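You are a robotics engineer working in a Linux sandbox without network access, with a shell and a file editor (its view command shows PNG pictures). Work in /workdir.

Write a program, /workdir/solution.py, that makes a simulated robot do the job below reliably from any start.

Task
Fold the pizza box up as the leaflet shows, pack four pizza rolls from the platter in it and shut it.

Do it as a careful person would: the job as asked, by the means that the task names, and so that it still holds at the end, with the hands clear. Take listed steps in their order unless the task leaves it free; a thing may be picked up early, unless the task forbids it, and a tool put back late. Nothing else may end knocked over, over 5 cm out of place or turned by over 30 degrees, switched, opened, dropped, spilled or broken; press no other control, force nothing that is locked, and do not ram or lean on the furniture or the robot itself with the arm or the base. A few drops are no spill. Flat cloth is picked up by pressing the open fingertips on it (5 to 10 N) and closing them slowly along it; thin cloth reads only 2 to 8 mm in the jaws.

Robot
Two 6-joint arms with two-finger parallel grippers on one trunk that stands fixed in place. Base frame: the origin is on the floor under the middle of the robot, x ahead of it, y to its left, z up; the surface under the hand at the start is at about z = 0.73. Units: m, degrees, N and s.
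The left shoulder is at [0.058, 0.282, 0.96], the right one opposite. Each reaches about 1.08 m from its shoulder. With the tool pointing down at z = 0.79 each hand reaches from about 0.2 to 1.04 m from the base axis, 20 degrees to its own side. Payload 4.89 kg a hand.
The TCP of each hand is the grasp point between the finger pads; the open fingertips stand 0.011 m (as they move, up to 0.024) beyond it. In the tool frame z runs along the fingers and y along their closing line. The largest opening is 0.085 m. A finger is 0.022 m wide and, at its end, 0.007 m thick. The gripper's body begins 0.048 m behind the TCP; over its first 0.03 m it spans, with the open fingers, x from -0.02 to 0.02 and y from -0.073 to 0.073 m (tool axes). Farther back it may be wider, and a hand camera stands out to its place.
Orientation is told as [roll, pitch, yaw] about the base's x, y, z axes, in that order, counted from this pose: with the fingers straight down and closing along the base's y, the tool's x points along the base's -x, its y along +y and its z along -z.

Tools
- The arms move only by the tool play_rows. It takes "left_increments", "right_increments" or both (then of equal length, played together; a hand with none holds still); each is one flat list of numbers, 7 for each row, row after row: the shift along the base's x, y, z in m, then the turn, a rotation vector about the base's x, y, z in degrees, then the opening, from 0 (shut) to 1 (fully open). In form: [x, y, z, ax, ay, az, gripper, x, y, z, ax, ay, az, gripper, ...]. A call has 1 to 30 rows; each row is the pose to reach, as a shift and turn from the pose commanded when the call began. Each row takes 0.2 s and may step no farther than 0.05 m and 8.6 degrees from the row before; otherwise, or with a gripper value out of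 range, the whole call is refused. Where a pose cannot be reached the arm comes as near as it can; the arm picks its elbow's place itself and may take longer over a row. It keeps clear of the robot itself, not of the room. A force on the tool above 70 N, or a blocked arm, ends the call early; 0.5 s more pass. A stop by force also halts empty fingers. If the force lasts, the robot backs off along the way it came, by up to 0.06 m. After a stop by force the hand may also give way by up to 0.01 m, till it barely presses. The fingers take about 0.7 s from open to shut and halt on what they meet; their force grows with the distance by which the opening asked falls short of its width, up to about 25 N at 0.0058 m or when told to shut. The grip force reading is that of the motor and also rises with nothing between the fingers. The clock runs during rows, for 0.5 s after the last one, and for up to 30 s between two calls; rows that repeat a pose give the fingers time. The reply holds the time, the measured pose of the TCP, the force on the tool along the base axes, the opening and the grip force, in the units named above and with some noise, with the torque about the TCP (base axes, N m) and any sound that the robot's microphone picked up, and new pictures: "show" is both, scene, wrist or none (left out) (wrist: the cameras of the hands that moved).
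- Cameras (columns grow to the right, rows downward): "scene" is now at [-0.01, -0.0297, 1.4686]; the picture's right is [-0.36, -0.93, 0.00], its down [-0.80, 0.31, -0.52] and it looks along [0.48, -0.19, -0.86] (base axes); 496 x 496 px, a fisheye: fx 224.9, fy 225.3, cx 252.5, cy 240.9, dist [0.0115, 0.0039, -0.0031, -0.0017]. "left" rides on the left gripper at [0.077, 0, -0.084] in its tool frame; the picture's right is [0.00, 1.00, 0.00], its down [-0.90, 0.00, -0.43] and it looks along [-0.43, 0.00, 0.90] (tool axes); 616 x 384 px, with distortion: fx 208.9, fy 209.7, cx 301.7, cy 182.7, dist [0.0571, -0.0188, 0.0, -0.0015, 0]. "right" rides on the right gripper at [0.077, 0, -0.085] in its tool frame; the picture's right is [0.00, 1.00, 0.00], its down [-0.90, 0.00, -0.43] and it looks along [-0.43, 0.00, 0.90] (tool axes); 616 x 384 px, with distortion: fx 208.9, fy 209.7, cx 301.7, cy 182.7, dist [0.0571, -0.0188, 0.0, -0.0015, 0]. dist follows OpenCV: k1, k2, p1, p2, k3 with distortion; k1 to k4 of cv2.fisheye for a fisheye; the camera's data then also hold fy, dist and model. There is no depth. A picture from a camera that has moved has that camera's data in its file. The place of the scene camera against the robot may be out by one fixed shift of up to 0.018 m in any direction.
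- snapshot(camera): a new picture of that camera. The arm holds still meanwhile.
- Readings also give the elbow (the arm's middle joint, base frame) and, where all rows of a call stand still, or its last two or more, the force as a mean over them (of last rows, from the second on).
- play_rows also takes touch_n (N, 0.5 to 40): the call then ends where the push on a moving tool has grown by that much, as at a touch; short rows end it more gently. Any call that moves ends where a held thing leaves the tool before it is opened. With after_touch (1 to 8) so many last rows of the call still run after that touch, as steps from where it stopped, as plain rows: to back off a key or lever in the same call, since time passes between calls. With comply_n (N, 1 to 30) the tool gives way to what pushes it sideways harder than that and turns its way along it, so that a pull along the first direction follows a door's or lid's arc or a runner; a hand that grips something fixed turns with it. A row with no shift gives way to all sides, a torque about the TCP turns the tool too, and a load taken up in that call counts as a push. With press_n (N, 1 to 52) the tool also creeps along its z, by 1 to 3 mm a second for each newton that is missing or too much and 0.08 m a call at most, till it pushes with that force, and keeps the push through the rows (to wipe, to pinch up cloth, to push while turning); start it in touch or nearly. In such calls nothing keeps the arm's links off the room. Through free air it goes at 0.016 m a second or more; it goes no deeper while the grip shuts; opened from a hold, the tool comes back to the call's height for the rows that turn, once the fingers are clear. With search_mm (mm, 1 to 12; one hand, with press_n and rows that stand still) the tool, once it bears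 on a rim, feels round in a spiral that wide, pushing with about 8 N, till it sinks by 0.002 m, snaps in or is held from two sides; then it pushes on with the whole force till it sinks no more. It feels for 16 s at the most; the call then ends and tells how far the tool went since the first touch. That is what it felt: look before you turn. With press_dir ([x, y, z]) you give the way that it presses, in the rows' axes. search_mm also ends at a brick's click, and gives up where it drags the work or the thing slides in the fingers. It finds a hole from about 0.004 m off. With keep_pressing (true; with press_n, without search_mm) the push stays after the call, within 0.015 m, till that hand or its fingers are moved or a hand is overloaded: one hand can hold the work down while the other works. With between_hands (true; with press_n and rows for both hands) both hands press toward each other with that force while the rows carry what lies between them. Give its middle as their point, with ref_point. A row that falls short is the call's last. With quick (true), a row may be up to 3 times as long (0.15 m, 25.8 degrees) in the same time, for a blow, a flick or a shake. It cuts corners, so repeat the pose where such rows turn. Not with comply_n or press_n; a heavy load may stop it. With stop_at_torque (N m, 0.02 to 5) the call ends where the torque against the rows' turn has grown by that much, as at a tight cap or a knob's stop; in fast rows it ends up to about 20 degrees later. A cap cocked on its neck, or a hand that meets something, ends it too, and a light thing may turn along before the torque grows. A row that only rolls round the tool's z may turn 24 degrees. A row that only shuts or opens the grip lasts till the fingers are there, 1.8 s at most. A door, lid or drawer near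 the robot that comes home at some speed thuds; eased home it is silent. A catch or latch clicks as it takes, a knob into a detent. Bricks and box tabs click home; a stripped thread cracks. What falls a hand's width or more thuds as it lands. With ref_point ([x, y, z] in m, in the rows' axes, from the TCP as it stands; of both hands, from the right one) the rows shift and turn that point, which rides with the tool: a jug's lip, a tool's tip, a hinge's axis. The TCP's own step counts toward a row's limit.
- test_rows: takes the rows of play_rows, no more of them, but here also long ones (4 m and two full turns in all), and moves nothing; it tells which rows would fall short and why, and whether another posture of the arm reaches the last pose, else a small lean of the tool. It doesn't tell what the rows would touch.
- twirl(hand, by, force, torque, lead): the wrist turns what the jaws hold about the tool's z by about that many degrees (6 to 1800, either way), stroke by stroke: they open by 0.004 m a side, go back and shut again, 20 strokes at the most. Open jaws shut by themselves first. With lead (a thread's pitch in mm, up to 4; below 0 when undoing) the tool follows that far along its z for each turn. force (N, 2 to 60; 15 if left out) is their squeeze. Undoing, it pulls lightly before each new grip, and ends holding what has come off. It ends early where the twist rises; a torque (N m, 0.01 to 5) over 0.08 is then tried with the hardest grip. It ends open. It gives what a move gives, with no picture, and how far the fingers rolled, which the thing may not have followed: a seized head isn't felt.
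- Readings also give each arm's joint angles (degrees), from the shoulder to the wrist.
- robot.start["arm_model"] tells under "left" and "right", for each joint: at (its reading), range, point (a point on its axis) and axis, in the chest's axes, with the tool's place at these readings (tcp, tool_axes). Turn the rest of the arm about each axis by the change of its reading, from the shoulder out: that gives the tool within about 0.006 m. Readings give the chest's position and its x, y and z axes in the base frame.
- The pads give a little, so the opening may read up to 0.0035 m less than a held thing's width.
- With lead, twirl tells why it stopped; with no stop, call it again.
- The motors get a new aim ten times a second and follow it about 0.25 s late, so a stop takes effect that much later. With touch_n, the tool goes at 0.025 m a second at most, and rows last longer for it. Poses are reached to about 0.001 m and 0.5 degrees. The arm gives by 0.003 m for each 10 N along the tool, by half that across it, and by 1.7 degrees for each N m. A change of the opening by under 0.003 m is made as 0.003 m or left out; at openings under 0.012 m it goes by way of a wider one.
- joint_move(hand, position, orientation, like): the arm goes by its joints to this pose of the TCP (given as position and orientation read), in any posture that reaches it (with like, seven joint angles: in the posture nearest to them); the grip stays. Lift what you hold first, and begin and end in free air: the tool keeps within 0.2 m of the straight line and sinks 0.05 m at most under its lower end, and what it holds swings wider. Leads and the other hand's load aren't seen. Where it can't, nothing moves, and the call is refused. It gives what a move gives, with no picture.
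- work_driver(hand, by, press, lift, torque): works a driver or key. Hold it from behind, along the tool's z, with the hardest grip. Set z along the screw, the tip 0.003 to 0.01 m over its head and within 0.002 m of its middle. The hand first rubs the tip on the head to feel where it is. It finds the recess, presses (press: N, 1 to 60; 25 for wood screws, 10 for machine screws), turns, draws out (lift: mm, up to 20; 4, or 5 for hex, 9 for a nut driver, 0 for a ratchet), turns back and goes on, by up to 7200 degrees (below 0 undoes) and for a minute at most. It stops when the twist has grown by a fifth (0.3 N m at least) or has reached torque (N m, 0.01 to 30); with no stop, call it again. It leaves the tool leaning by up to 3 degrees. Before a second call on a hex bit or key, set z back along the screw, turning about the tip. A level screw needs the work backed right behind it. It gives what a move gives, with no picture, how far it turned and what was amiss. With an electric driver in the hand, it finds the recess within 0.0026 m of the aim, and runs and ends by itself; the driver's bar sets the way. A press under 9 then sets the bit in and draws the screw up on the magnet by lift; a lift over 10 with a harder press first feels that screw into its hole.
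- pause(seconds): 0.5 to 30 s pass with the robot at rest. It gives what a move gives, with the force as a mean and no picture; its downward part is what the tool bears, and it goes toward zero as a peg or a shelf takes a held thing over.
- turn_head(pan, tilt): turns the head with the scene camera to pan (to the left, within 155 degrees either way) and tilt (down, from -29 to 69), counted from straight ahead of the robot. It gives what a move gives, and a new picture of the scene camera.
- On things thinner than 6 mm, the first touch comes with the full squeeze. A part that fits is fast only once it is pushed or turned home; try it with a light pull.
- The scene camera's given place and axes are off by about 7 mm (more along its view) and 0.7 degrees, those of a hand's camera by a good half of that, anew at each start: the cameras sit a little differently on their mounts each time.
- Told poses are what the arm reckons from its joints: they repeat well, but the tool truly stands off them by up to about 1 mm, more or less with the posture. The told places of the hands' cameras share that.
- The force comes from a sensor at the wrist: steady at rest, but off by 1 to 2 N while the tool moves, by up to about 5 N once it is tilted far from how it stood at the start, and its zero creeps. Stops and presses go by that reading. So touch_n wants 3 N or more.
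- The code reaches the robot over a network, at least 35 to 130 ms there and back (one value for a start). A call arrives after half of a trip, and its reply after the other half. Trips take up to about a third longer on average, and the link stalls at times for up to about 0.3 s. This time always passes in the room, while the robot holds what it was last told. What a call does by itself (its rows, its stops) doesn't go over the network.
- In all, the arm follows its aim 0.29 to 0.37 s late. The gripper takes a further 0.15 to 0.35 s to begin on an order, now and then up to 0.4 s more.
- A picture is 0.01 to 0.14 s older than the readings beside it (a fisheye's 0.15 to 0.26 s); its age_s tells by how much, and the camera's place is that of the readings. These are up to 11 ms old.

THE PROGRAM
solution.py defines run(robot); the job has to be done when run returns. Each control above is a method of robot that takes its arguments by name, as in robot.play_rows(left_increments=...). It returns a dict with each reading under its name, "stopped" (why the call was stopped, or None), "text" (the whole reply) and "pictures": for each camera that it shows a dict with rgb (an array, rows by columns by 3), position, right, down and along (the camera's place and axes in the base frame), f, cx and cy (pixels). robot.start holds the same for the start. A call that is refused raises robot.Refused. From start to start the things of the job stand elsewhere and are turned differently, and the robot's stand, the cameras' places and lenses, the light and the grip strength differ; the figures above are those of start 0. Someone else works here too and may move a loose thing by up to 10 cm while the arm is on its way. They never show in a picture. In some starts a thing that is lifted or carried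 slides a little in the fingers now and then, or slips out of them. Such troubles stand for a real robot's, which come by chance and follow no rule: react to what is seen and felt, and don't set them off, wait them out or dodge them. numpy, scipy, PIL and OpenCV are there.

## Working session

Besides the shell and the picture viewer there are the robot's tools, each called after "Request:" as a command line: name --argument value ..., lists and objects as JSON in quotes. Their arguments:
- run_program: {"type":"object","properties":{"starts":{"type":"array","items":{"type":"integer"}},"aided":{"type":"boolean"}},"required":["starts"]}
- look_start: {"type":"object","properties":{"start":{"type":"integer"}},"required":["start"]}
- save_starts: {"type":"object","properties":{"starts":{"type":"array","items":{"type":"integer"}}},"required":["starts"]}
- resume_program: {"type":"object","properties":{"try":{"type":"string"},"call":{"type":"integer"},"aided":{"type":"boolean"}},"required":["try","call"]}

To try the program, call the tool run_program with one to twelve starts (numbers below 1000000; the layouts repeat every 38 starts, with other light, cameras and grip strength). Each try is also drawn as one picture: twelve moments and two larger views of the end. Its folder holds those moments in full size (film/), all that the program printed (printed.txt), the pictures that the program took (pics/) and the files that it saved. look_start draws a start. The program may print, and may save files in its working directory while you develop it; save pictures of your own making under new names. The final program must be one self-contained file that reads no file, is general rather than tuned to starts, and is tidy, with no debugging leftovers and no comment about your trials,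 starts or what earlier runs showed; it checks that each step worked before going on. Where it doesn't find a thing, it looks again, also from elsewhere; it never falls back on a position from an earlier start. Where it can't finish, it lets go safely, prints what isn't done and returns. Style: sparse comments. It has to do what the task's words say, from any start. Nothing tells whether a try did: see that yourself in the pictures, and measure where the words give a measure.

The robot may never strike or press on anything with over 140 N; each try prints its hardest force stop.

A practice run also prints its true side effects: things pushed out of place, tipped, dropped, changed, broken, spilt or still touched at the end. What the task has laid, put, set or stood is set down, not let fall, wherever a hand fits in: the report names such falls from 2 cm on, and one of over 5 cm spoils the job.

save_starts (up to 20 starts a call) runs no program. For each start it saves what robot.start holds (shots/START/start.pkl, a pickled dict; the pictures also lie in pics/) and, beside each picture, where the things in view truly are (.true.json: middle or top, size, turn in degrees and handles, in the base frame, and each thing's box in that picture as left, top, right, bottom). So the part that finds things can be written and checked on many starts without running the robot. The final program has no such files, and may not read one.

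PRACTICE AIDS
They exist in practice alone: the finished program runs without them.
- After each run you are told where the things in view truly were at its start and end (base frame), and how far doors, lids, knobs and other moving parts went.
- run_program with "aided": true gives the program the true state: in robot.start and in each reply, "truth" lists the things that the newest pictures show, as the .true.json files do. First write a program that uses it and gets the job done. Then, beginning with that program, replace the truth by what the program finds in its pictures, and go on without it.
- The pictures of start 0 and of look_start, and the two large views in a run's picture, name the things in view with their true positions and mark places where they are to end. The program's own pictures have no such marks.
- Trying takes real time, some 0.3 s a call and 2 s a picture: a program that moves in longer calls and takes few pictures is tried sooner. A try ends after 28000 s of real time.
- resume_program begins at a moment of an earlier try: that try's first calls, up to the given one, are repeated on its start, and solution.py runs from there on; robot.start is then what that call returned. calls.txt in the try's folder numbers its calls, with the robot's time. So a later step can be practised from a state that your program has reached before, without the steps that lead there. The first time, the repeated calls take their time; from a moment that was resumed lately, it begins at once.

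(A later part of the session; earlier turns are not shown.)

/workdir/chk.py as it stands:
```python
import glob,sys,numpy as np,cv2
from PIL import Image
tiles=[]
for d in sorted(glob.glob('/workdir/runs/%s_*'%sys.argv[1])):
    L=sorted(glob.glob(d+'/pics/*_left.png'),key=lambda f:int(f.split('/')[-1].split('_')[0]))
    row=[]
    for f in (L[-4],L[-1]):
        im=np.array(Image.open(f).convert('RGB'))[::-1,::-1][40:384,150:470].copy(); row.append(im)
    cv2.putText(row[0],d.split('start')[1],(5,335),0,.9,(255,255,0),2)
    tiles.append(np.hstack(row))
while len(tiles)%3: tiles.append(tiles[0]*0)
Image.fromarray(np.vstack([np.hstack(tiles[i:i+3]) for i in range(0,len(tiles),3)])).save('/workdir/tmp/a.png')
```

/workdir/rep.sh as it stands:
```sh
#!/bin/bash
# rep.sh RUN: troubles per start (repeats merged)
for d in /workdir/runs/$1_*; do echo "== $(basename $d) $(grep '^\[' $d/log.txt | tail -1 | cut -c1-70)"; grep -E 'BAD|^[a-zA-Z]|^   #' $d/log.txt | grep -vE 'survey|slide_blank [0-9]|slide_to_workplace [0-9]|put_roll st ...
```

Request:
run_program --starts '[2,8,12,17,25,28,31,11]' --aided true

```text
start 2: the program ran to its end; ended at 852 s after 424 calls; force stops 0; side effects: none; picture: runs/070_start2/film.png
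truly, at the start (base frame, m): pizza box middle [0.796, -0.133, 0.731], turned 118.0 degrees; pizza roll middle [0.868, 0.14, 0.745], turned 126.0 degrees; pizza box inside top [0.795, -0.134, 0.733], turned 118.0 degrees; pizza roll middle [0.945, 0.089, 0.745], turned -94.0 degrees; pizza roll middle [0.915, 0.209, 0.745], turned 56.0 degrees; pizza roll middle [0.991, 0.158, 0.745], turned -164.0 degrees; pizza box right lid wing middle [0.543, -0.154, 0.731], turned to 0.0 degrees (shut 90.0, open 0.0); pizza box lid middle [0.595, -0.242, 0.731], turned to 0.0 degrees (shut 90.0, open 0.0); pizza box right back ear middle [0.64, -0.09, 0.731], turned to 0.0 degrees (shut 90.0, open 0.0); pizza box back wall middle [0.693, -0.189, 0.731], turned to -0.0 degrees (shut 90.0, open 0.0); pizza box lid flap middle [0.5, -0.293, 0.731], turned to 0.0 degrees (shut 90.0, open 0.0); pizza box left lid wing middle [0.64, -0.333, 0.731], turned to 0.0 degrees (shut 90.0, open 0.0); pizza box left back ear middle [0.747, -0.287, 0.731], turned to 0.0 degrees (shut 90.0, open 0.0); pizza box right side middle [0.743, -0.034, 0.731], turned to 0.0 degrees (shut 90.0, open 0.0); pizza box left side middle [0.85, -0.231, 0.731], turned to 0.0 degrees (shut 90.0, open 0.0); pizza box right front ear middle [0.846, 0.022, 0.731], turned to -0.0 degrees (shut 90.0, open 0.0)
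truly, at the end (base frame, m): pizza box wall top middle [0.697, -0.04, 0.783], turned to 80.8 degrees (shut 90.0, open 0.0); pizza box front wall middle [0.698, -0.037, 0.757], turned to 89.5 degrees (shut 90.0, open 0.0); pizza box inner wall middle [0.695, -0.043, 0.758], turned to 98.3 degrees (shut 90.0, open 0.0); pizza box back wall middle [0.611, -0.198, 0.757], turned to 90.5 degrees (shut 90.0, open 0.0); pizza box lid middle [0.652, -0.122, 0.781], turned to 90.7 degrees (shut 90.0, open 0.0); pizza box left lid wing middle [0.726, -0.158, 0.761], turned to 88.0 degrees (shut 90.0, open 0.0); pizza box right side middle [0.578, -0.076, 0.757], turned to 90.0 degrees (shut 90.0, open 0.0); pizza box left side middle [0.731, -0.159, 0.757], turned to 89.9 degrees (shut 90.0, open 0.0); platter middle [0.93, 0.149, 0.735], turned -124.0 degrees; pizza box leaflet middle [1.04, -0.298, 0.863], turned -139.0 degrees
truly, parts that move: pizza box right lid wing turns from 90 (shut) to 0 (open) degrees: 0 at the start, 0 to 115.5 on the way, 88 at the end; pizza box lid turns from 90 (shut) to 0 (open) degrees: 0 at the start, -1.1 to 90.7 on the way, 90.7 at the end; pizza box right back ear turns from 90 (shut) to 0 (open) degrees: 0 at the start, -41 to 151.5 on the way, 90 at the end; pizza box back wall turns from 90 (shut) to 0 (open) degrees: -0 at the start, -0 to 90.5 on the way, 90.5 at the end; pizza box lid flap turns from 90 (shut) to 0 (open) degrees: 0 at the start, 0 to 172 on the way, 102.6 at the end; pizza box left lid wing turns from 90 (shut) to 0 (open) degrees: 0 at the start, 0 to 110.2 on the way, 88 at the end; pizza box left back ear turns from 90 (shut) to 0 (open) degrees: 0 at the start, -27.9 to 153.8 on the way, 90 at the end;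 pizza box right side turns from 90 (shut) to 0 (open) degrees: 0 at the start, 0 to 149.9 on the way, 90 at the end
ALL DONE

start 8: the program ran to its end; ended at 820 s after 412 calls; force stops 0; side effects: none; picture: runs/070_start8/film.png
truly, at the start (base frame, m): pizza box middle [0.627, -0.113, 0.731], turned 120.0 degrees; pizza roll middle [0.91, 0.061, 0.745], turned -112.0 degrees; pizza box inside top [0.625, -0.113, 0.733], turned 120.0 degrees; pizza roll middle [0.825, 0.096, 0.745], turned 28.0 degrees; pizza roll middle [0.856, 0.173, 0.745], turned 98.0 degrees; pizza roll middle [0.942, 0.139, 0.745], turned -42.0 degrees; pizza box left side middle [0.682, -0.21, 0.731], turned to -0.0 degrees (shut 90.0, open 0.0); pizza box left back ear middle [0.581, -0.268, 0.731], turned to 0.0 degrees (shut 90.0, open 0.0); pizza box left front ear middle [0.784, -0.152, 0.731], turned to -0.0 degrees (shut 90.0, open 0.0); pizza box back wall middle [0.525, -0.171, 0.731], turned to -0.0 degrees (shut 90.0, open 0.0); pizza box leaflet middle [0.966, -0.374, 0.863], turned -148.0 degrees; pizza box front wall middle [0.729, -0.055, 0.731], turned to -0.0 degrees (shut 90.0, open 0.0); pizza box right front ear middle [0.673, 0.043, 0.731], turned to -0.0 degrees (shut 90.0, open 0.0); pizza box right side middle [0.571, -0.015, 0.731], turned to -0.0 degrees (shut 90.0, open 0.0); pizza box left lid wing middle [0.475, -0.316, 0.731], turned to 0.0 degrees (shut 90.0, open 0.0); pizza box wall top middle [0.754, -0.04, 0.731], turned to -0.0 degrees (shut 90.0, open 0.0)
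truly, at the end (base frame, m): pizza box wall top middle [0.683, -0.011, 0.783], turned to 80.9 degrees (shut 90.0, open 0.0); pizza box front wall middle [0.685, -0.009, 0.757], turned to 89.5 degrees (shut 90.0, open 0.0); pizza box inner wall middle [0.681, -0.015, 0.758], turned to 98.2 degrees (shut 90.0, open 0.0); pizza box back wall middle [0.591, -0.166, 0.757], turned to 90.5 degrees (shut 90.0, open 0.0); pizza box lid middle [0.636, -0.091, 0.781], turned to 90.5 degrees (shut 90.0, open 0.0); pizza box left lid wing middle [0.708, -0.131, 0.761], turned to 87.9 degrees (shut 90.0, open 0.0); pizza box right lid wing middle [0.566, -0.046, 0.761], turned to 88.0 degrees (shut 90.0, open 0.0); pizza box left side middle [0.712, -0.132, 0.757], turned to 89.7 degrees (shut 90.0, open 0.0); pizza box right side middle [0.564, -0.043, 0.757], turned to 89.9 degrees (shut 90.0, open 0.0); platter middle [0.883, 0.117, 0.735], turned 68.0 degrees; pizza box leaflet middle [0.966, -0.374, 0.863], turned -148.0 degrees
truly, parts that move: pizza box left side turns from 90 (shut) to 0 (open) degrees: -0 at the start, -0 to 146 on the way, 89.7 at the end; pizza box left back ear turns from 90 (shut) to 0 (open) degrees: 0 at the start, -27.3 to 150.8 on the way, 90 at the end; pizza box left front ear turns from 90 (shut) to 0 (open) degrees: -0 at the start, -27.3 to 151.9 on the way, 89.6 at the end; pizza box back wall turns from 90 (shut) to 0 (open) degrees: -0 at the start, -0 to 90.5 on the way, 90.5 at the end; pizza box front wall turns from 90 (shut) to 0 (open) degrees: -0 at the start, -0 to 89.9 on the way, 89.5 at the end; pizza box right front ear turns from 90 (shut) to 0 (open) degrees: -0 at the start, -32.9 to 153 on the way, 89.6 at the end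; pizza box right side turns from 90 (shut) to 0 (open) degrees: -0 at the start, -0 to 148 on the way, 89.9 at the end; pizza box left lid wing turns from 90 (shut) to 0 (open) degrees: 0 at the start, 0 to 109.9 on the way, 87.9 at the end
ALL DONE

start 12: the program ran to its end; ended at 806 s after 402 calls; force stops 0; side effects: none; picture: runs/070_start12/film.png
truly, at the start (base frame, m): pizza box middle [0.435, 0.255, 0.731], turned -169.0 degrees; pizza roll middle [0.507, 0.668, 0.745], turned 93.0 degrees; pizza box inside top [0.435, 0.254, 0.733], turned -169.0 degrees; pizza roll middle [0.599, 0.672, 0.745], turned -127.0 degrees; pizza roll middle [0.511, 0.584, 0.745], turned 163.0 degrees; pizza roll middle [0.603, 0.588, 0.745], turned -57.0 degrees; pizza box lid middle [0.48, 0.031, 0.731], turned to 0.0 degrees (shut 90.0, open 0.0); pizza box right lid wing middle [0.381, 0.007, 0.731], turned to 0.0 degrees (shut 90.0, open 0.0); pizza box back wall middle [0.458, 0.14, 0.731], turned to -0.0 degrees (shut 90.0, open 0.0); pizza box left lid wing middle [0.581, 0.047, 0.731], turned to 0.0 degrees (shut 90.0, open 0.0); pizza box lid flap middle [0.501, -0.075, 0.731], turned to 0.0 degrees (shut 90.0, open 0.0); pizza box right back ear middle [0.348, 0.119, 0.731], turned to 0.0 degrees (shut 90.0, open 0.0); pizza box left back ear middle [0.568, 0.163, 0.731], turned to 0.0 degrees (shut 90.0, open 0.0); pizza box inner wall middle [0.401, 0.427, 0.731], turned to 0.0 degrees (shut 90.0, open 0.0); platter middle [0.555, 0.628, 0.735], turned -87.0 degrees; pizza box wall top middle [0.406, 0.399, 0.731], turned to -0.0 degrees (shut 90.0, open 0.0)
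truly, at the end (base frame, m): pizza box wall top middle [0.462, 0.15, 0.783], turned to 81.2 degrees (shut 90.0, open 0.0); pizza box back wall middle [0.458, -0.03, 0.757], turned to 90.5 degrees (shut 90.0, open 0.0); pizza box front wall middle [0.462, 0.153, 0.757], turned to 89.5 degrees (shut 90.0, open 0.0); pizza box inner wall middle [0.462, 0.146, 0.758], turned to 97.9 degrees (shut 90.0, open 0.0); pizza box lid flap middle [0.462, 0.138, 0.76], turned to 102.6 degrees (shut 90.0, open 0.0); pizza box lid middle [0.46, 0.057, 0.781], turned to 90.3 degrees (shut 90.0, open 0.0); pizza box right lid wing middle [0.377, 0.062, 0.761], turned to 88.0 degrees (shut 90.0, open 0.0); pizza box left lid wing middle [0.543, 0.058, 0.761], turned to 87.9 degrees (shut 90.0, open 0.0); pizza box right side middle [0.374, 0.063, 0.757], turned to 90.0 degrees (shut 90.0, open 0.0); pizza box left side middle [0.547, 0.059, 0.757], turned to 89.8 degrees (shut 90.0, open 0.0); pizza box leaflet middle [0.811, 0.324, 0.863], turned -102.0 degrees
truly, parts that move: pizza box lid turns from 90 (shut) to 0 (open) degrees: 0 at the start, -1.9 to 90.3 on the way, 90.3 at the end; pizza box right lid wing turns from 90 (shut) to 0 (open) degrees: 0 at the start, 0 to 112.3 on the way, 88 at the end; pizza box back wall turns from 90 (shut) to 0 (open) degrees: -0 at the start, -0.1 to 90.5 on the way, 90.5 at the end; pizza box left lid wing turns from 90 (shut) to 0 (open) degrees: 0 at the start, 0 to 112.7 on the way, 87.9 at the end; pizza box lid flap turns from 90 (shut) to 0 (open) degrees: 0 at the start, 0 to 172 on the way, 102.6 at the end; pizza box right back ear turns from 90 (shut) to 0 (open) degrees: 0 at the start, -44.7 to 151.6 on the way, 90 at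 the end; pizza box left back ear turns from 90 (shut) to 0 (open) degrees: 0 at the start, -27.9 to 150.5 on the way, 90 at the end; pizza box inner wall turns from 90 (shut) to 0 (open) degrees: 0 at the start, -1.7 to 108.4 on the way, 97.9 at the end
ALL DONE

start 17: the program ran to its end; ended at 829 s after 419 calls; force stops 0; side effects: none; picture: runs/070_start17/film.png
truly, at the start (base frame, m): pizza box middle [0.605, -0.105, 0.731], turned 154.0 degrees; pizza roll middle [0.87, 0.222, 0.745], turned 54.0 degrees; pizza box inside top [0.604, -0.106, 0.733], turned 154.0 degrees; pizza roll middle [0.831, 0.104, 0.745], turned -156.0 degrees; pizza roll middle [0.908, 0.138, 0.745], turned -86.0 degrees; pizza roll middle [0.794, 0.188, 0.745], turned -16.0 degrees; pizza box left back ear middle [0.655, -0.258, 0.731], turned to 0.0 degrees (shut 90.0, open 0.0); pizza box back wall middle [0.554, -0.21, 0.731], turned to -0.0 degrees (shut 90.0, open 0.0); pizza box left side middle [0.706, -0.153, 0.731], turned to 0.0 degrees (shut 90.0, open 0.0); pizza box left lid wing middle [0.596, -0.359, 0.731], turned to 0.0 degrees (shut 90.0, open 0.0); pizza box lid middle [0.505, -0.311, 0.731], turned to 0.0 degrees (shut 90.0, open 0.0); pizza box right back ear middle [0.453, -0.161, 0.731], turned to 0.0 degrees (shut 90.0, open 0.0); pizza box right lid wing middle [0.412, -0.27, 0.731], turned to 0.0 degrees (shut 90.0, open 0.0); pizza box right side middle [0.503, -0.056, 0.731], turned to 0.0 degrees (shut 90.0, open 0.0); pizza box lid flap middle [0.459, -0.408, 0.731], turned to 0.0 degrees (shut 90.0, open 0.0); pizza box left front ear middle [0.756, -0.047, 0.731], turned to -0.0 degrees (shut 90.0, open 0.0)
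truly, at the end (base frame, m): pizza box wall top middle [0.635, 0.047, 0.783], turned to 81.1 degrees (shut 90.0, open 0.0); pizza box back wall middle [0.564, -0.118, 0.757], turned to 90.5 degrees (shut 90.0, open 0.0); pizza box front wall middle [0.636, 0.05, 0.757], turned to 89.5 degrees (shut 90.0, open 0.0); pizza box inner wall middle [0.633, 0.044, 0.758], turned to 98.0 degrees (shut 90.0, open 0.0); pizza box lid middle [0.598, -0.038, 0.782], turned to 90.2 degrees (shut 90.0, open 0.0); pizza box left lid wing middle [0.675, -0.068, 0.762], turned to 87.9 degrees (shut 90.0, open 0.0); pizza box right side middle [0.52, 0.0, 0.757], turned to 90.0 degrees (shut 90.0, open 0.0); pizza box left side middle [0.679, -0.068, 0.757], turned to 89.7 degrees (shut 90.0, open 0.0); platter middle [0.851, 0.163, 0.735], turned 24.0 degrees; pizza box leaflet middle [0.943, -0.246, 0.863], turned -130.0 degrees
truly, parts that move: pizza box left back ear turns from 90 (shut) to 0 (open) degrees: 0 at the start, -27.9 to 151.3 on the way, 90 at the end; pizza box back wall turns from 90 (shut) to 0 (open) degrees: -0 at the start, -0.1 to 90.5 on the way, 90.5 at the end; pizza box left side turns from 90 (shut) to 0 (open) degrees: 0 at the start, 0 to 146.8 on the way, 89.7 at the end; pizza box left lid wing turns from 90 (shut) to 0 (open) degrees: 0 at the start, 0 to 114.3 on the way, 87.9 at the end; pizza box lid turns from 90 (shut) to 0 (open) degrees: 0 at the start, -1.2 to 90.2 on the way, 90.2 at the end; pizza box right back ear turns from 90 (shut) to 0 (open) degrees: 0 at the start, -38.4 to 153.4 on the way, 90 at the end; pizza box right lid wing turns from 90 (shut) to 0 (open) degrees: 0 at the start, 0 to 113.1 on the way, 88 at the end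; pizza box right side turns from 90 (shut) to 0 (open) degrees: 0 at the start, 0 to 149.3 on the way, 90 at the end
ALL DONE

start 25: the program ran to its end; ended at 808 s after 396 calls; force stops 0; side effects: none; picture: runs/070_start25/film.png
truly, at the start (base frame, m): pizza box middle [0.645, -0.137, 0.731], turned 144.0 degrees; pizza roll middle [0.817, 0.108, 0.745], turned 124.0 degrees; pizza box inside top [0.644, -0.138, 0.733], turned 144.0 degrees; pizza roll middle [0.866, 0.176, 0.745], turned 54.0 degrees; pizza roll middle [0.941, 0.122, 0.745], turned -166.0 degrees; pizza roll middle [0.892, 0.054, 0.745], turned -96.0 degrees; pizza box back wall middle [0.576, -0.231, 0.731], turned to -0.0 degrees (shut 90.0, open 0.0); pizza box left back ear middle [0.667, -0.297, 0.731], turned to 0.0 degrees (shut 90.0, open 0.0); pizza box lid middle [0.51, -0.322, 0.731], turned to 0.0 degrees (shut 90.0, open 0.0); pizza box left lid wing middle [0.59, -0.385, 0.731], turned to 0.0 degrees (shut 90.0, open 0.0); pizza box left side middle [0.736, -0.203, 0.731], turned to 0.0 degrees (shut 90.0, open 0.0); pizza box right back ear middle [0.486, -0.165, 0.731], turned to 0.0 degrees (shut 90.0, open 0.0); pizza box right lid wing middle [0.426, -0.264, 0.731], turned to 0.0 degrees (shut 90.0, open 0.0); pizza box right side middle [0.555, -0.07, 0.731], turned to 0.0 degrees (shut 90.0, open 0.0); pizza box lid flap middle [0.446, -0.408, 0.731], turned to 0.0 degrees (shut 90.0, open 0.0); pizza box leaflet middle [0.91, -0.307, 0.863], turned -118.0 degrees
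truly, at the end (base frame, m): pizza box wall top middle [0.668, 0.002, 0.783], turned to 81.4 degrees (shut 90.0, open 0.0); pizza box back wall middle [0.579, -0.154, 0.757], turned to 90.5 degrees (shut 90.0, open 0.0); pizza box front wall middle [0.67, 0.005, 0.757], turned to 89.5 degrees (shut 90.0, open 0.0); pizza box inner wall middle [0.666, -0.001, 0.758], turned to 97.7 degrees (shut 90.0, open 0.0); pizza box lid middle [0.622, -0.079, 0.781], turned to 90.6 degrees (shut 90.0, open 0.0); pizza box left lid wing middle [0.695, -0.117, 0.761], turned to 88.0 degrees (shut 90.0, open 0.0); pizza box right lid wing middle [0.551, -0.035, 0.761], turned to 88.0 degrees (shut 90.0, open 0.0); pizza box left side middle [0.699, -0.118, 0.757], turned to 89.9 degrees (shut 90.0, open 0.0); pizza box right side middle [0.549, -0.032, 0.757], turned to 90.0 degrees (shut 90.0, open 0.0); platter middle [0.879, 0.115, 0.735], turned -126.0 degrees; pizza box leaflet middle [0.91, -0.307, 0.863], turned -118.0 degrees
truly, parts that move: pizza box back wall turns from 90 (shut) to 0 (open) degrees: -0 at the start, -0.1 to 90.5 on the way, 90.5 at the end; pizza box left back ear turns from 90 (shut) to 0 (open) degrees: 0 at the start, -29.2 to 152.5 on the way, 90 at the end; pizza box lid turns from 90 (shut) to 0 (open) degrees: 0 at the start, -1.2 to 90.6 on the way, 90.6 at the end; pizza box left lid wing turns from 90 (shut) to 0 (open) degrees: 0 at the start, 0 to 112.2 on the way, 88 at the end; pizza box left side turns from 90 (shut) to 0 (open) degrees: 0 at the start, 0 to 147.2 on the way, 89.9 at the end; pizza box right back ear turns from 90 (shut) to 0 (open) degrees: 0 at the start, -46.4 to 150.1 on the way, 90 at the end; pizza box right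 lid wing turns from 90 (shut) to 0 (open) degrees: 0 at the start, 0 to 115.2 on the way, 88 at the end; pizza box right side turns from 90 (shut) to 0 (open) degrees: 0 at the start, 0 to 151.3 on the way, 90 at the end
ALL DONE

start 28: the program ran to its end; ended at 1158 s after 599 calls; force stops 0; side effects: none; picture: runs/070_start28/film.png
truly, at the start (base frame, m): pizza box middle [0.685, -0.147, 0.731], turned 158.0 degrees; pizza roll middle [1.011, 0.103, 0.745], turned -105.0 degrees; pizza box inside top [0.684, -0.148, 0.733], turned 158.0 degrees; pizza roll middle [1.07, 0.163, 0.745], turned -175.0 degrees; pizza roll middle [1.005, 0.228, 0.745], turned 45.0 degrees; pizza roll middle [0.946, 0.168, 0.745], turned 115.0 degrees; pizza box right back ear middle [0.536, -0.212, 0.731], turned to 0.0 degrees (shut 90.0, open 0.0); pizza box back wall middle [0.64, -0.255, 0.731], turned to -0.0 degrees (shut 90.0, open 0.0); pizza box right lid wing middle [0.501, -0.323, 0.731], turned to 0.0 degrees (shut 90.0, open 0.0); pizza box lid middle [0.597, -0.359, 0.731], turned to 0.0 degrees (shut 90.0, open 0.0); pizza box right side middle [0.581, -0.104, 0.731], turned to 0.0 degrees (shut 90.0, open 0.0); pizza box inner wall middle [0.751, 0.015, 0.731], turned to -0.0 degrees (shut 90.0, open 0.0); pizza box left back ear middle [0.743, -0.297, 0.731], turned to 0.0 degrees (shut 90.0, open 0.0); pizza box left lid wing middle [0.69, -0.401, 0.731], turned to 0.0 degrees (shut 90.0, open 0.0); pizza box right front ear middle [0.626, 0.005, 0.731], turned to -0.0 degrees (shut 90.0, open 0.0); pizza box wall top middle [0.74, -0.012, 0.731], turned to -0.0 degrees (shut 90.0, open 0.0)
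truly, at the end (base frame, m): pizza box wall top middle [0.683, 0.002, 0.783], turned to 81.5 degrees (shut 90.0, open 0.0); pizza box front wall middle [0.684, 0.004, 0.757], turned to 89.5 degrees (shut 90.0, open 0.0); pizza box inner wall middle [0.681, -0.002, 0.758], turned to 97.6 degrees (shut 90.0, open 0.0); pizza box back wall middle [0.6, -0.158, 0.757], turned to 90.2 degrees (shut 90.0, open 0.0); pizza box lid flap middle [0.677, -0.009, 0.759], turned to 102.5 degrees (shut 90.0, open 0.0); pizza box lid middle [0.64, -0.081, 0.781], turned to 90.8 degrees (shut 90.0, open 0.0); pizza box right lid wing middle [0.568, -0.041, 0.761], turned to 88.1 degrees (shut 90.0, open 0.0); pizza box left lid wing middle [0.715, -0.117, 0.761], turned to 88.0 degrees (shut 90.0, open 0.0); pizza box right side middle [0.566, -0.037, 0.757], turned to 90.5 degrees (shut 90.0, open 0.0); pizza box left side middle [0.719, -0.117, 0.757], turned to 90.2 degrees (shut 90.0, open 0.0); platter middle [1.008, 0.165, 0.735], turned -135.0 degrees
truly, parts that move: pizza box right back ear turns from 90 (shut) to 0 (open) degrees: 0 at the start, -40.6 to 151.2 on the way, 89.7 at the end; pizza box back wall turns from 90 (shut) to 0 (open) degrees: -0 at the start, -0 to 90.5 on the way, 90.2 at the end; pizza box right lid wing turns from 90 (shut) to 0 (open) degrees: 0 at the start, 0 to 113.1 on the way, 88.1 at the end; pizza box lid turns from 90 (shut) to 0 (open) degrees: 0 at the start, -1.2 to 90.8 on the way, 90.8 at the end; pizza box right side turns from 90 (shut) to 0 (open) degrees: 0 at the start, 0 to 149.9 on the way, 90.5 at the end; pizza box inner wall turns from 90 (shut) to 0 (open) degrees: -0 at the start, -2.7 to 108.8 on the way, 97.6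 at the end; pizza box left back ear turns from 90 (shut) to 0 (open) degrees: 0 at the start, -31.6 to 150.9 on the way, 89.7 at the end; pizza box left lid wing turns from 90 (shut) to 0 (open) degrees: 0 at the start, 0 to 115.3 on the way, 88 at the end
ALL DONE

start 31: the program ran to its end; ended at 938 s after 468 calls; force stops 0; side effects: none; picture: runs/070_start31/film.png
truly, at the start (base frame, m): pizza box middle [0.675, -0.244, 0.731], turned 96.0 degrees; pizza roll middle [0.97, -0.077, 0.745], turned -100.0 degrees; pizza box inside top [0.673, -0.244, 0.733], turned 96.0 degrees; pizza roll middle [1.024, -0.013, 0.745], turned -170.0 degrees; pizza roll middle [0.954, 0.046, 0.745], turned 50.0 degrees; pizza roll middle [0.9, -0.018, 0.745], turned 120.0 degrees; pizza box left side middle [0.685, -0.355, 0.731], turned to -0.0 degrees (shut 90.0, open 0.0); pizza box left front ear middle [0.802, -0.344, 0.731], turned to -0.0 degrees (shut 90.0, open 0.0); pizza box left back ear middle [0.569, -0.366, 0.731], turned to 0.0 degrees (shut 90.0, open 0.0); pizza box front wall middle [0.791, -0.232, 0.731], turned to -0.0 degrees (shut 90.0, open 0.0); pizza box back wall middle [0.558, -0.255, 0.731], turned to -0.0 degrees (shut 90.0, open 0.0); pizza box wall top middle [0.82, -0.23, 0.731], turned to -0.0 degrees (shut 90.0, open 0.0); pizza box leaflet middle [1.004, -0.399, 0.863], turned -138.0 degrees; pizza box inner wall middle [0.848, -0.227, 0.731], turned to 0.0 degrees (shut 90.0, open 0.0); pizza box left lid wing middle [0.453, -0.367, 0.731], turned to 0.0 degrees (shut 90.0, open 0.0); pizza box right side middle [0.664, -0.132, 0.731], turned to 0.0 degrees (shut 90.0, open 0.0)
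truly, at the end (base frame, m): pizza box wall top middle [0.726, -0.068, 0.783], turned to 80.8 degrees (shut 90.0, open 0.0); pizza box front wall middle [0.728, -0.065, 0.757], turned to 89.5 degrees (shut 90.0, open 0.0); pizza box inner wall middle [0.723, -0.071, 0.758], turned to 98.3 degrees (shut 90.0, open 0.0); pizza box back wall middle [0.62, -0.213, 0.757], turned to 90.5 degrees (shut 90.0, open 0.0); pizza box lid middle [0.671, -0.143, 0.781], turned to 90.8 degrees (shut 90.0, open 0.0); pizza box left lid wing middle [0.739, -0.189, 0.761], turned to 87.9 degrees (shut 90.0, open 0.0); pizza box right lid wing middle [0.606, -0.092, 0.761], turned to 88.0 degrees (shut 90.0, open 0.0); pizza box left side middle [0.744, -0.19, 0.757], turned to 89.6 degrees (shut 90.0, open 0.0); pizza box right side middle [0.604, -0.089, 0.757], turned to 90.0 degrees (shut 90.0, open 0.0); platter middle [0.962, -0.016, 0.735], turned -130.0 degrees; pizza box leaflet middle [1.004, -0.399, 0.863], turned -138.0 degrees
truly, parts that move: pizza box left side turns from 90 (shut) to 0 (open) degrees: -0 at the start, -0 to 146.8 on the way, 89.6 at the end; pizza box left front ear turns from 90 (shut) to 0 (open) degrees: -0 at the start, -27.9 to 153.2 on the way, 89.6 at the end; pizza box left back ear turns from 90 (shut) to 0 (open) degrees: 0 at the start, -27.9 to 151.7 on the way, 90 at the end; pizza box front wall turns from 90 (shut) to 0 (open) degrees: -0 at the start, -0 to 90.5 on the way, 89.5 at the end; pizza box back wall turns from 90 (shut) to 0 (open) degrees: -0 at the start, -0.1 to 90.5 on the way, 90.5 at the end; pizza box wall top turns from 90 (shut) to 0 (open) degrees: -0 at the start, -0 to 148 on the way, 80.8 at the end; pizza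 box inner wall turns from 90 (shut) to 0 (open) degrees: 0 at the start, -1.7 to 108.6 on the way, 98.3 at the end; pizza box left lid wing turns from 90 (shut) to 0 (open) degrees: 0 at the start, 0 to 111.7 on the way, 87.9 at the end
ALL DONE

start 11: the program ran to its end; ended at 697 s after 362 calls; force stops 0; side effects: none; picture: runs/070_start11/film.png
truly, at the start (base frame, m): pizza box middle [0.69, -0.25, 0.731], turned 142.0 degrees; pizza roll middle [0.774, 0.049, 0.745], turned 106.0 degrees; pizza box inside top [0.688, -0.251, 0.733], turned 142.0 degrees; pizza roll middle [0.842, 0.099, 0.745], turned 36.0 degrees; pizza roll middle [0.896, 0.025, 0.745], turned 176.0 degrees; pizza roll middle [0.828, -0.025, 0.745], turned -114.0 degrees; pizza box back wall middle [0.617, -0.342, 0.731], turned to -0.0 degrees (shut 90.0, open 0.0); pizza box right back ear middle [0.529, -0.273, 0.731], turned to 0.0 degrees (shut 90.0, open 0.0); pizza box right side middle [0.601, -0.18, 0.731], turned to 0.0 degrees (shut 90.0, open 0.0); pizza box lid middle [0.548, -0.43, 0.731], turned to 0.0 degrees (shut 90.0, open 0.0); pizza box right lid wing middle [0.466, -0.37, 0.731], turned to 0.0 degrees (shut 90.0, open 0.0); pizza box left back ear middle [0.706, -0.41, 0.731], turned to 0.0 degrees (shut 90.0, open 0.0); pizza box left side middle [0.778, -0.319, 0.731], turned to 0.0 degrees (shut 90.0, open 0.0); pizza box left lid wing middle [0.627, -0.496, 0.731], turned to 0.0 degrees (shut 90.0, open 0.0); platter middle [0.835, 0.037, 0.735], turned -144.0 degrees; pizza box front wall middle [0.762, -0.157, 0.731], turned to -0.0 degrees (shut 90.0, open 0.0)
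truly, at the end (base frame, m): pizza box wall top middle [0.726, -0.068, 0.783], turned to 80.9 degrees (shut 90.0, open 0.0); pizza box front wall middle [0.728, -0.066, 0.757], turned to 89.5 degrees (shut 90.0, open 0.0); pizza box back wall middle [0.62, -0.214, 0.757], turned to 90.5 degrees (shut 90.0, open 0.0); pizza box inner wall middle [0.724, -0.072, 0.758], turned to 98.2 degrees (shut 90.0, open 0.0); pizza box lid middle [0.671, -0.144, 0.781], turned to 90.3 degrees (shut 90.0, open 0.0); pizza box left lid wing middle [0.74, -0.19, 0.761], turned to 88.0 degrees (shut 90.0, open 0.0); pizza box right lid wing middle [0.606, -0.092, 0.761], turned to 88.0 degrees (shut 90.0, open 0.0); platter middle [0.835, 0.037, 0.735], turned -144.0 degrees; pizza box left side middle [0.744, -0.191, 0.757], turned to 90.0 degrees (shut 90.0, open 0.0); pizza box right side middle [0.604, -0.089, 0.757], turned to 90.0 degrees (shut 90.0, open 0.0); pizza box leaflet middle [0.999, -0.387, 0.863], turned -116.0 degrees
truly, parts that move: pizza box back wall turns from 90 (shut) to 0 (open) degrees: -0 at the start, -0.2 to 90.5 on the way, 90.5 at the end; pizza box right back ear turns from 90 (shut) to 0 (open) degrees: 0 at the start, -35.3 to 150.1 on the way, 90 at the end; pizza box right side turns from 90 (shut) to 0 (open) degrees: 0 at the start, 0 to 148.5 on the way, 90 at the end; pizza box lid turns from 90 (shut) to 0 (open) degrees: 0 at the start, -1.1 to 90.3 on the way, 90.3 at the end; pizza box right lid wing turns from 90 (shut) to 0 (open) degrees: 0 at the start, 0 to 112.9 on the way, 88 at the end; pizza box left back ear turns from 90 (shut) to 0 (open) degrees: 0 at the start, -27.9 to 153.1 on the way, 90 at the end; pizza box left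 side turns from 90 (shut) to 0 (open) degrees: 0 at the start, 0 to 146.7 on the way, 90 at the end; pizza box left lid wing turns from 90 (shut) to 0 (open) degrees: 0 at the start, 0 to 112.6 on the way, 88 at the end
ALL DONE
```

```bash
cd /workdir; export OMP_NUM_THREADS=1; python3 chk.py 070; ./rep.sh 070; wc -l src/*
```

```text
== 070_start11 [16] #349 t657 shut the lid [  0.674  -0.14  143.82 ]
  #120 t230 raise_front 126/142 err 1.3 0.0 0.3 WT=101/47 FW=0/48 BAD 0.8s
raise the front wall: the front wall does not stay up
a roll lies upside down and cannot be turned over
   #298 put_roll.carry_roll touch 6
ALL DONE #362 t697
== 070_start12 [16] #389 t770 shut the lid [   0.459    0.062 -181.73 ]
  #224 t467 raise_lid 93/124 err 0.8 -1.9 0.8 LBE=82/88 RBE=83/88 FL=64/92 BAD 2.7s
a roll lies upside down and is being turned over
   #269 pack_rolls.turn_over touch 5
a roll lies upside down and is being turned over
   #284 put_roll.carry_roll touch 6
   #304 pack_rolls.turn_over touch 5
   #319 put_roll.carry_roll touch 6
ALL DONE #402 t806
== 070_start17 [16] #406 t790 shut the lid [  0.599  -0.033 156.656]
  #161 t320 hold 118/135 err 2.2 0.1 0.2 FL=76/90 TILT=0/0 BAD 0.3s
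a roll lies upside down and is being turned over
   #251 pack_rolls.turn_over touch 5
   #259 pack_rolls.turn_over touch 5
   #278 put_roll.carry_roll touch 6
a roll lies upside down and is being turned over
   #294 put_roll.carry_roll touch 6
ALL DONE #419 t829
== 070_start2 [16] #411 t814 shut the lid [  0.654  -0.118 151.59 ]
  #236 t489 raise_lid 130/150 err 0.2 -0.7 0.1 FL=65/93 BAD 1.3s
a roll lies upside down and is being turned over
   #263 pack_rolls.turn_over touch 5
   #271 pack_rolls.turn_over touch 5
a roll has slipped out of the fingers
a roll lies upside down and is being turned over
   #306 put_roll.carry_roll touch 6
   #341 put_roll.carry_roll touch 6
ALL DONE #424 t851
== 070_start25 [16] #383 t768 shut the lid [  0.626  -0.074 150.321]
a roll lies upside down and is being turned over
   #252 pack_rolls.turn_over touch 5
   #261 pack_rolls.turn_over touch 5
a roll lies upside down and is being turned over
   #278 put_roll.carry_roll touch 6
   #313 put_roll.carry_roll touch 6
ALL DONE #396 t807
== 070_start28 [16] #586 t1123 shut the lid [  0.642  -0.078 152.491]
  #119 t220 raise_front 166/213 err 1.0 -1.4 0.0 RFE=93/88 IW=21/1 FW=61/48 BAD 1.2s
a roll lies upside down and is being turned over
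   #239 put_roll.carry_roll touch 6
   #250 pack_rolls.turn_over touch 5
   #258 pack_rolls.turn_over touch 5
a roll lies upside down and is being turned over
   #274 put_roll.carry_roll touch 6
   #359 put_roll.carry_roll touch 4
   #379 put_roll.carry_roll touch 4
   #399 put_roll.carry_roll touch 5
   #439 put_roll.carry_roll touch 5
pack the rolls: the rolls are not all in the box
ALL DONE #599 t1158
== 070_start31 [16] #455 t902 shut the lid [  0.674  -0.14  144.045]
a roll lies upside down and is being turned over
   #281 pack_rolls.turn_over touch 5
a roll lies upside down and is being turned over
   #296 put_roll.carry_roll touch 6
   #314 pack_rolls.turn_over touch 5
   #436 put_roll.carry_roll touch 6
ALL DONE #468 t938
== 070_start8 [16] #399 t781 shut the lid [  0.638  -0.087 149.005]
  #164 t329 hold 123/138 err -0.8 0.0 0.1 FL=78/89 TILT=0/0 BAD 0.3s
a roll lies upside down and is being turned over
   #257 pack_rolls.turn_over touch 5
a roll lies upside down and is being turned over
   #283 put_roll.carry_roll touch 6
   #297 pack_rolls.turn_over touch 5
   #322 put_roll.carry_roll touch 6
ALL DONE #412 t820
   206 src/a_model.py
   270 src/b_vision.py
   231 src/c_plan.py
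   115 src/d_hands.py
   213 src/e_bench.py
   168 src/f_setup.py
   228 src/g_fold.py
   292 src/h_pack.py
   102 src/i_shut.py
    49 src/y_run.py
   193 src/z_dev.py
  2067 total
```

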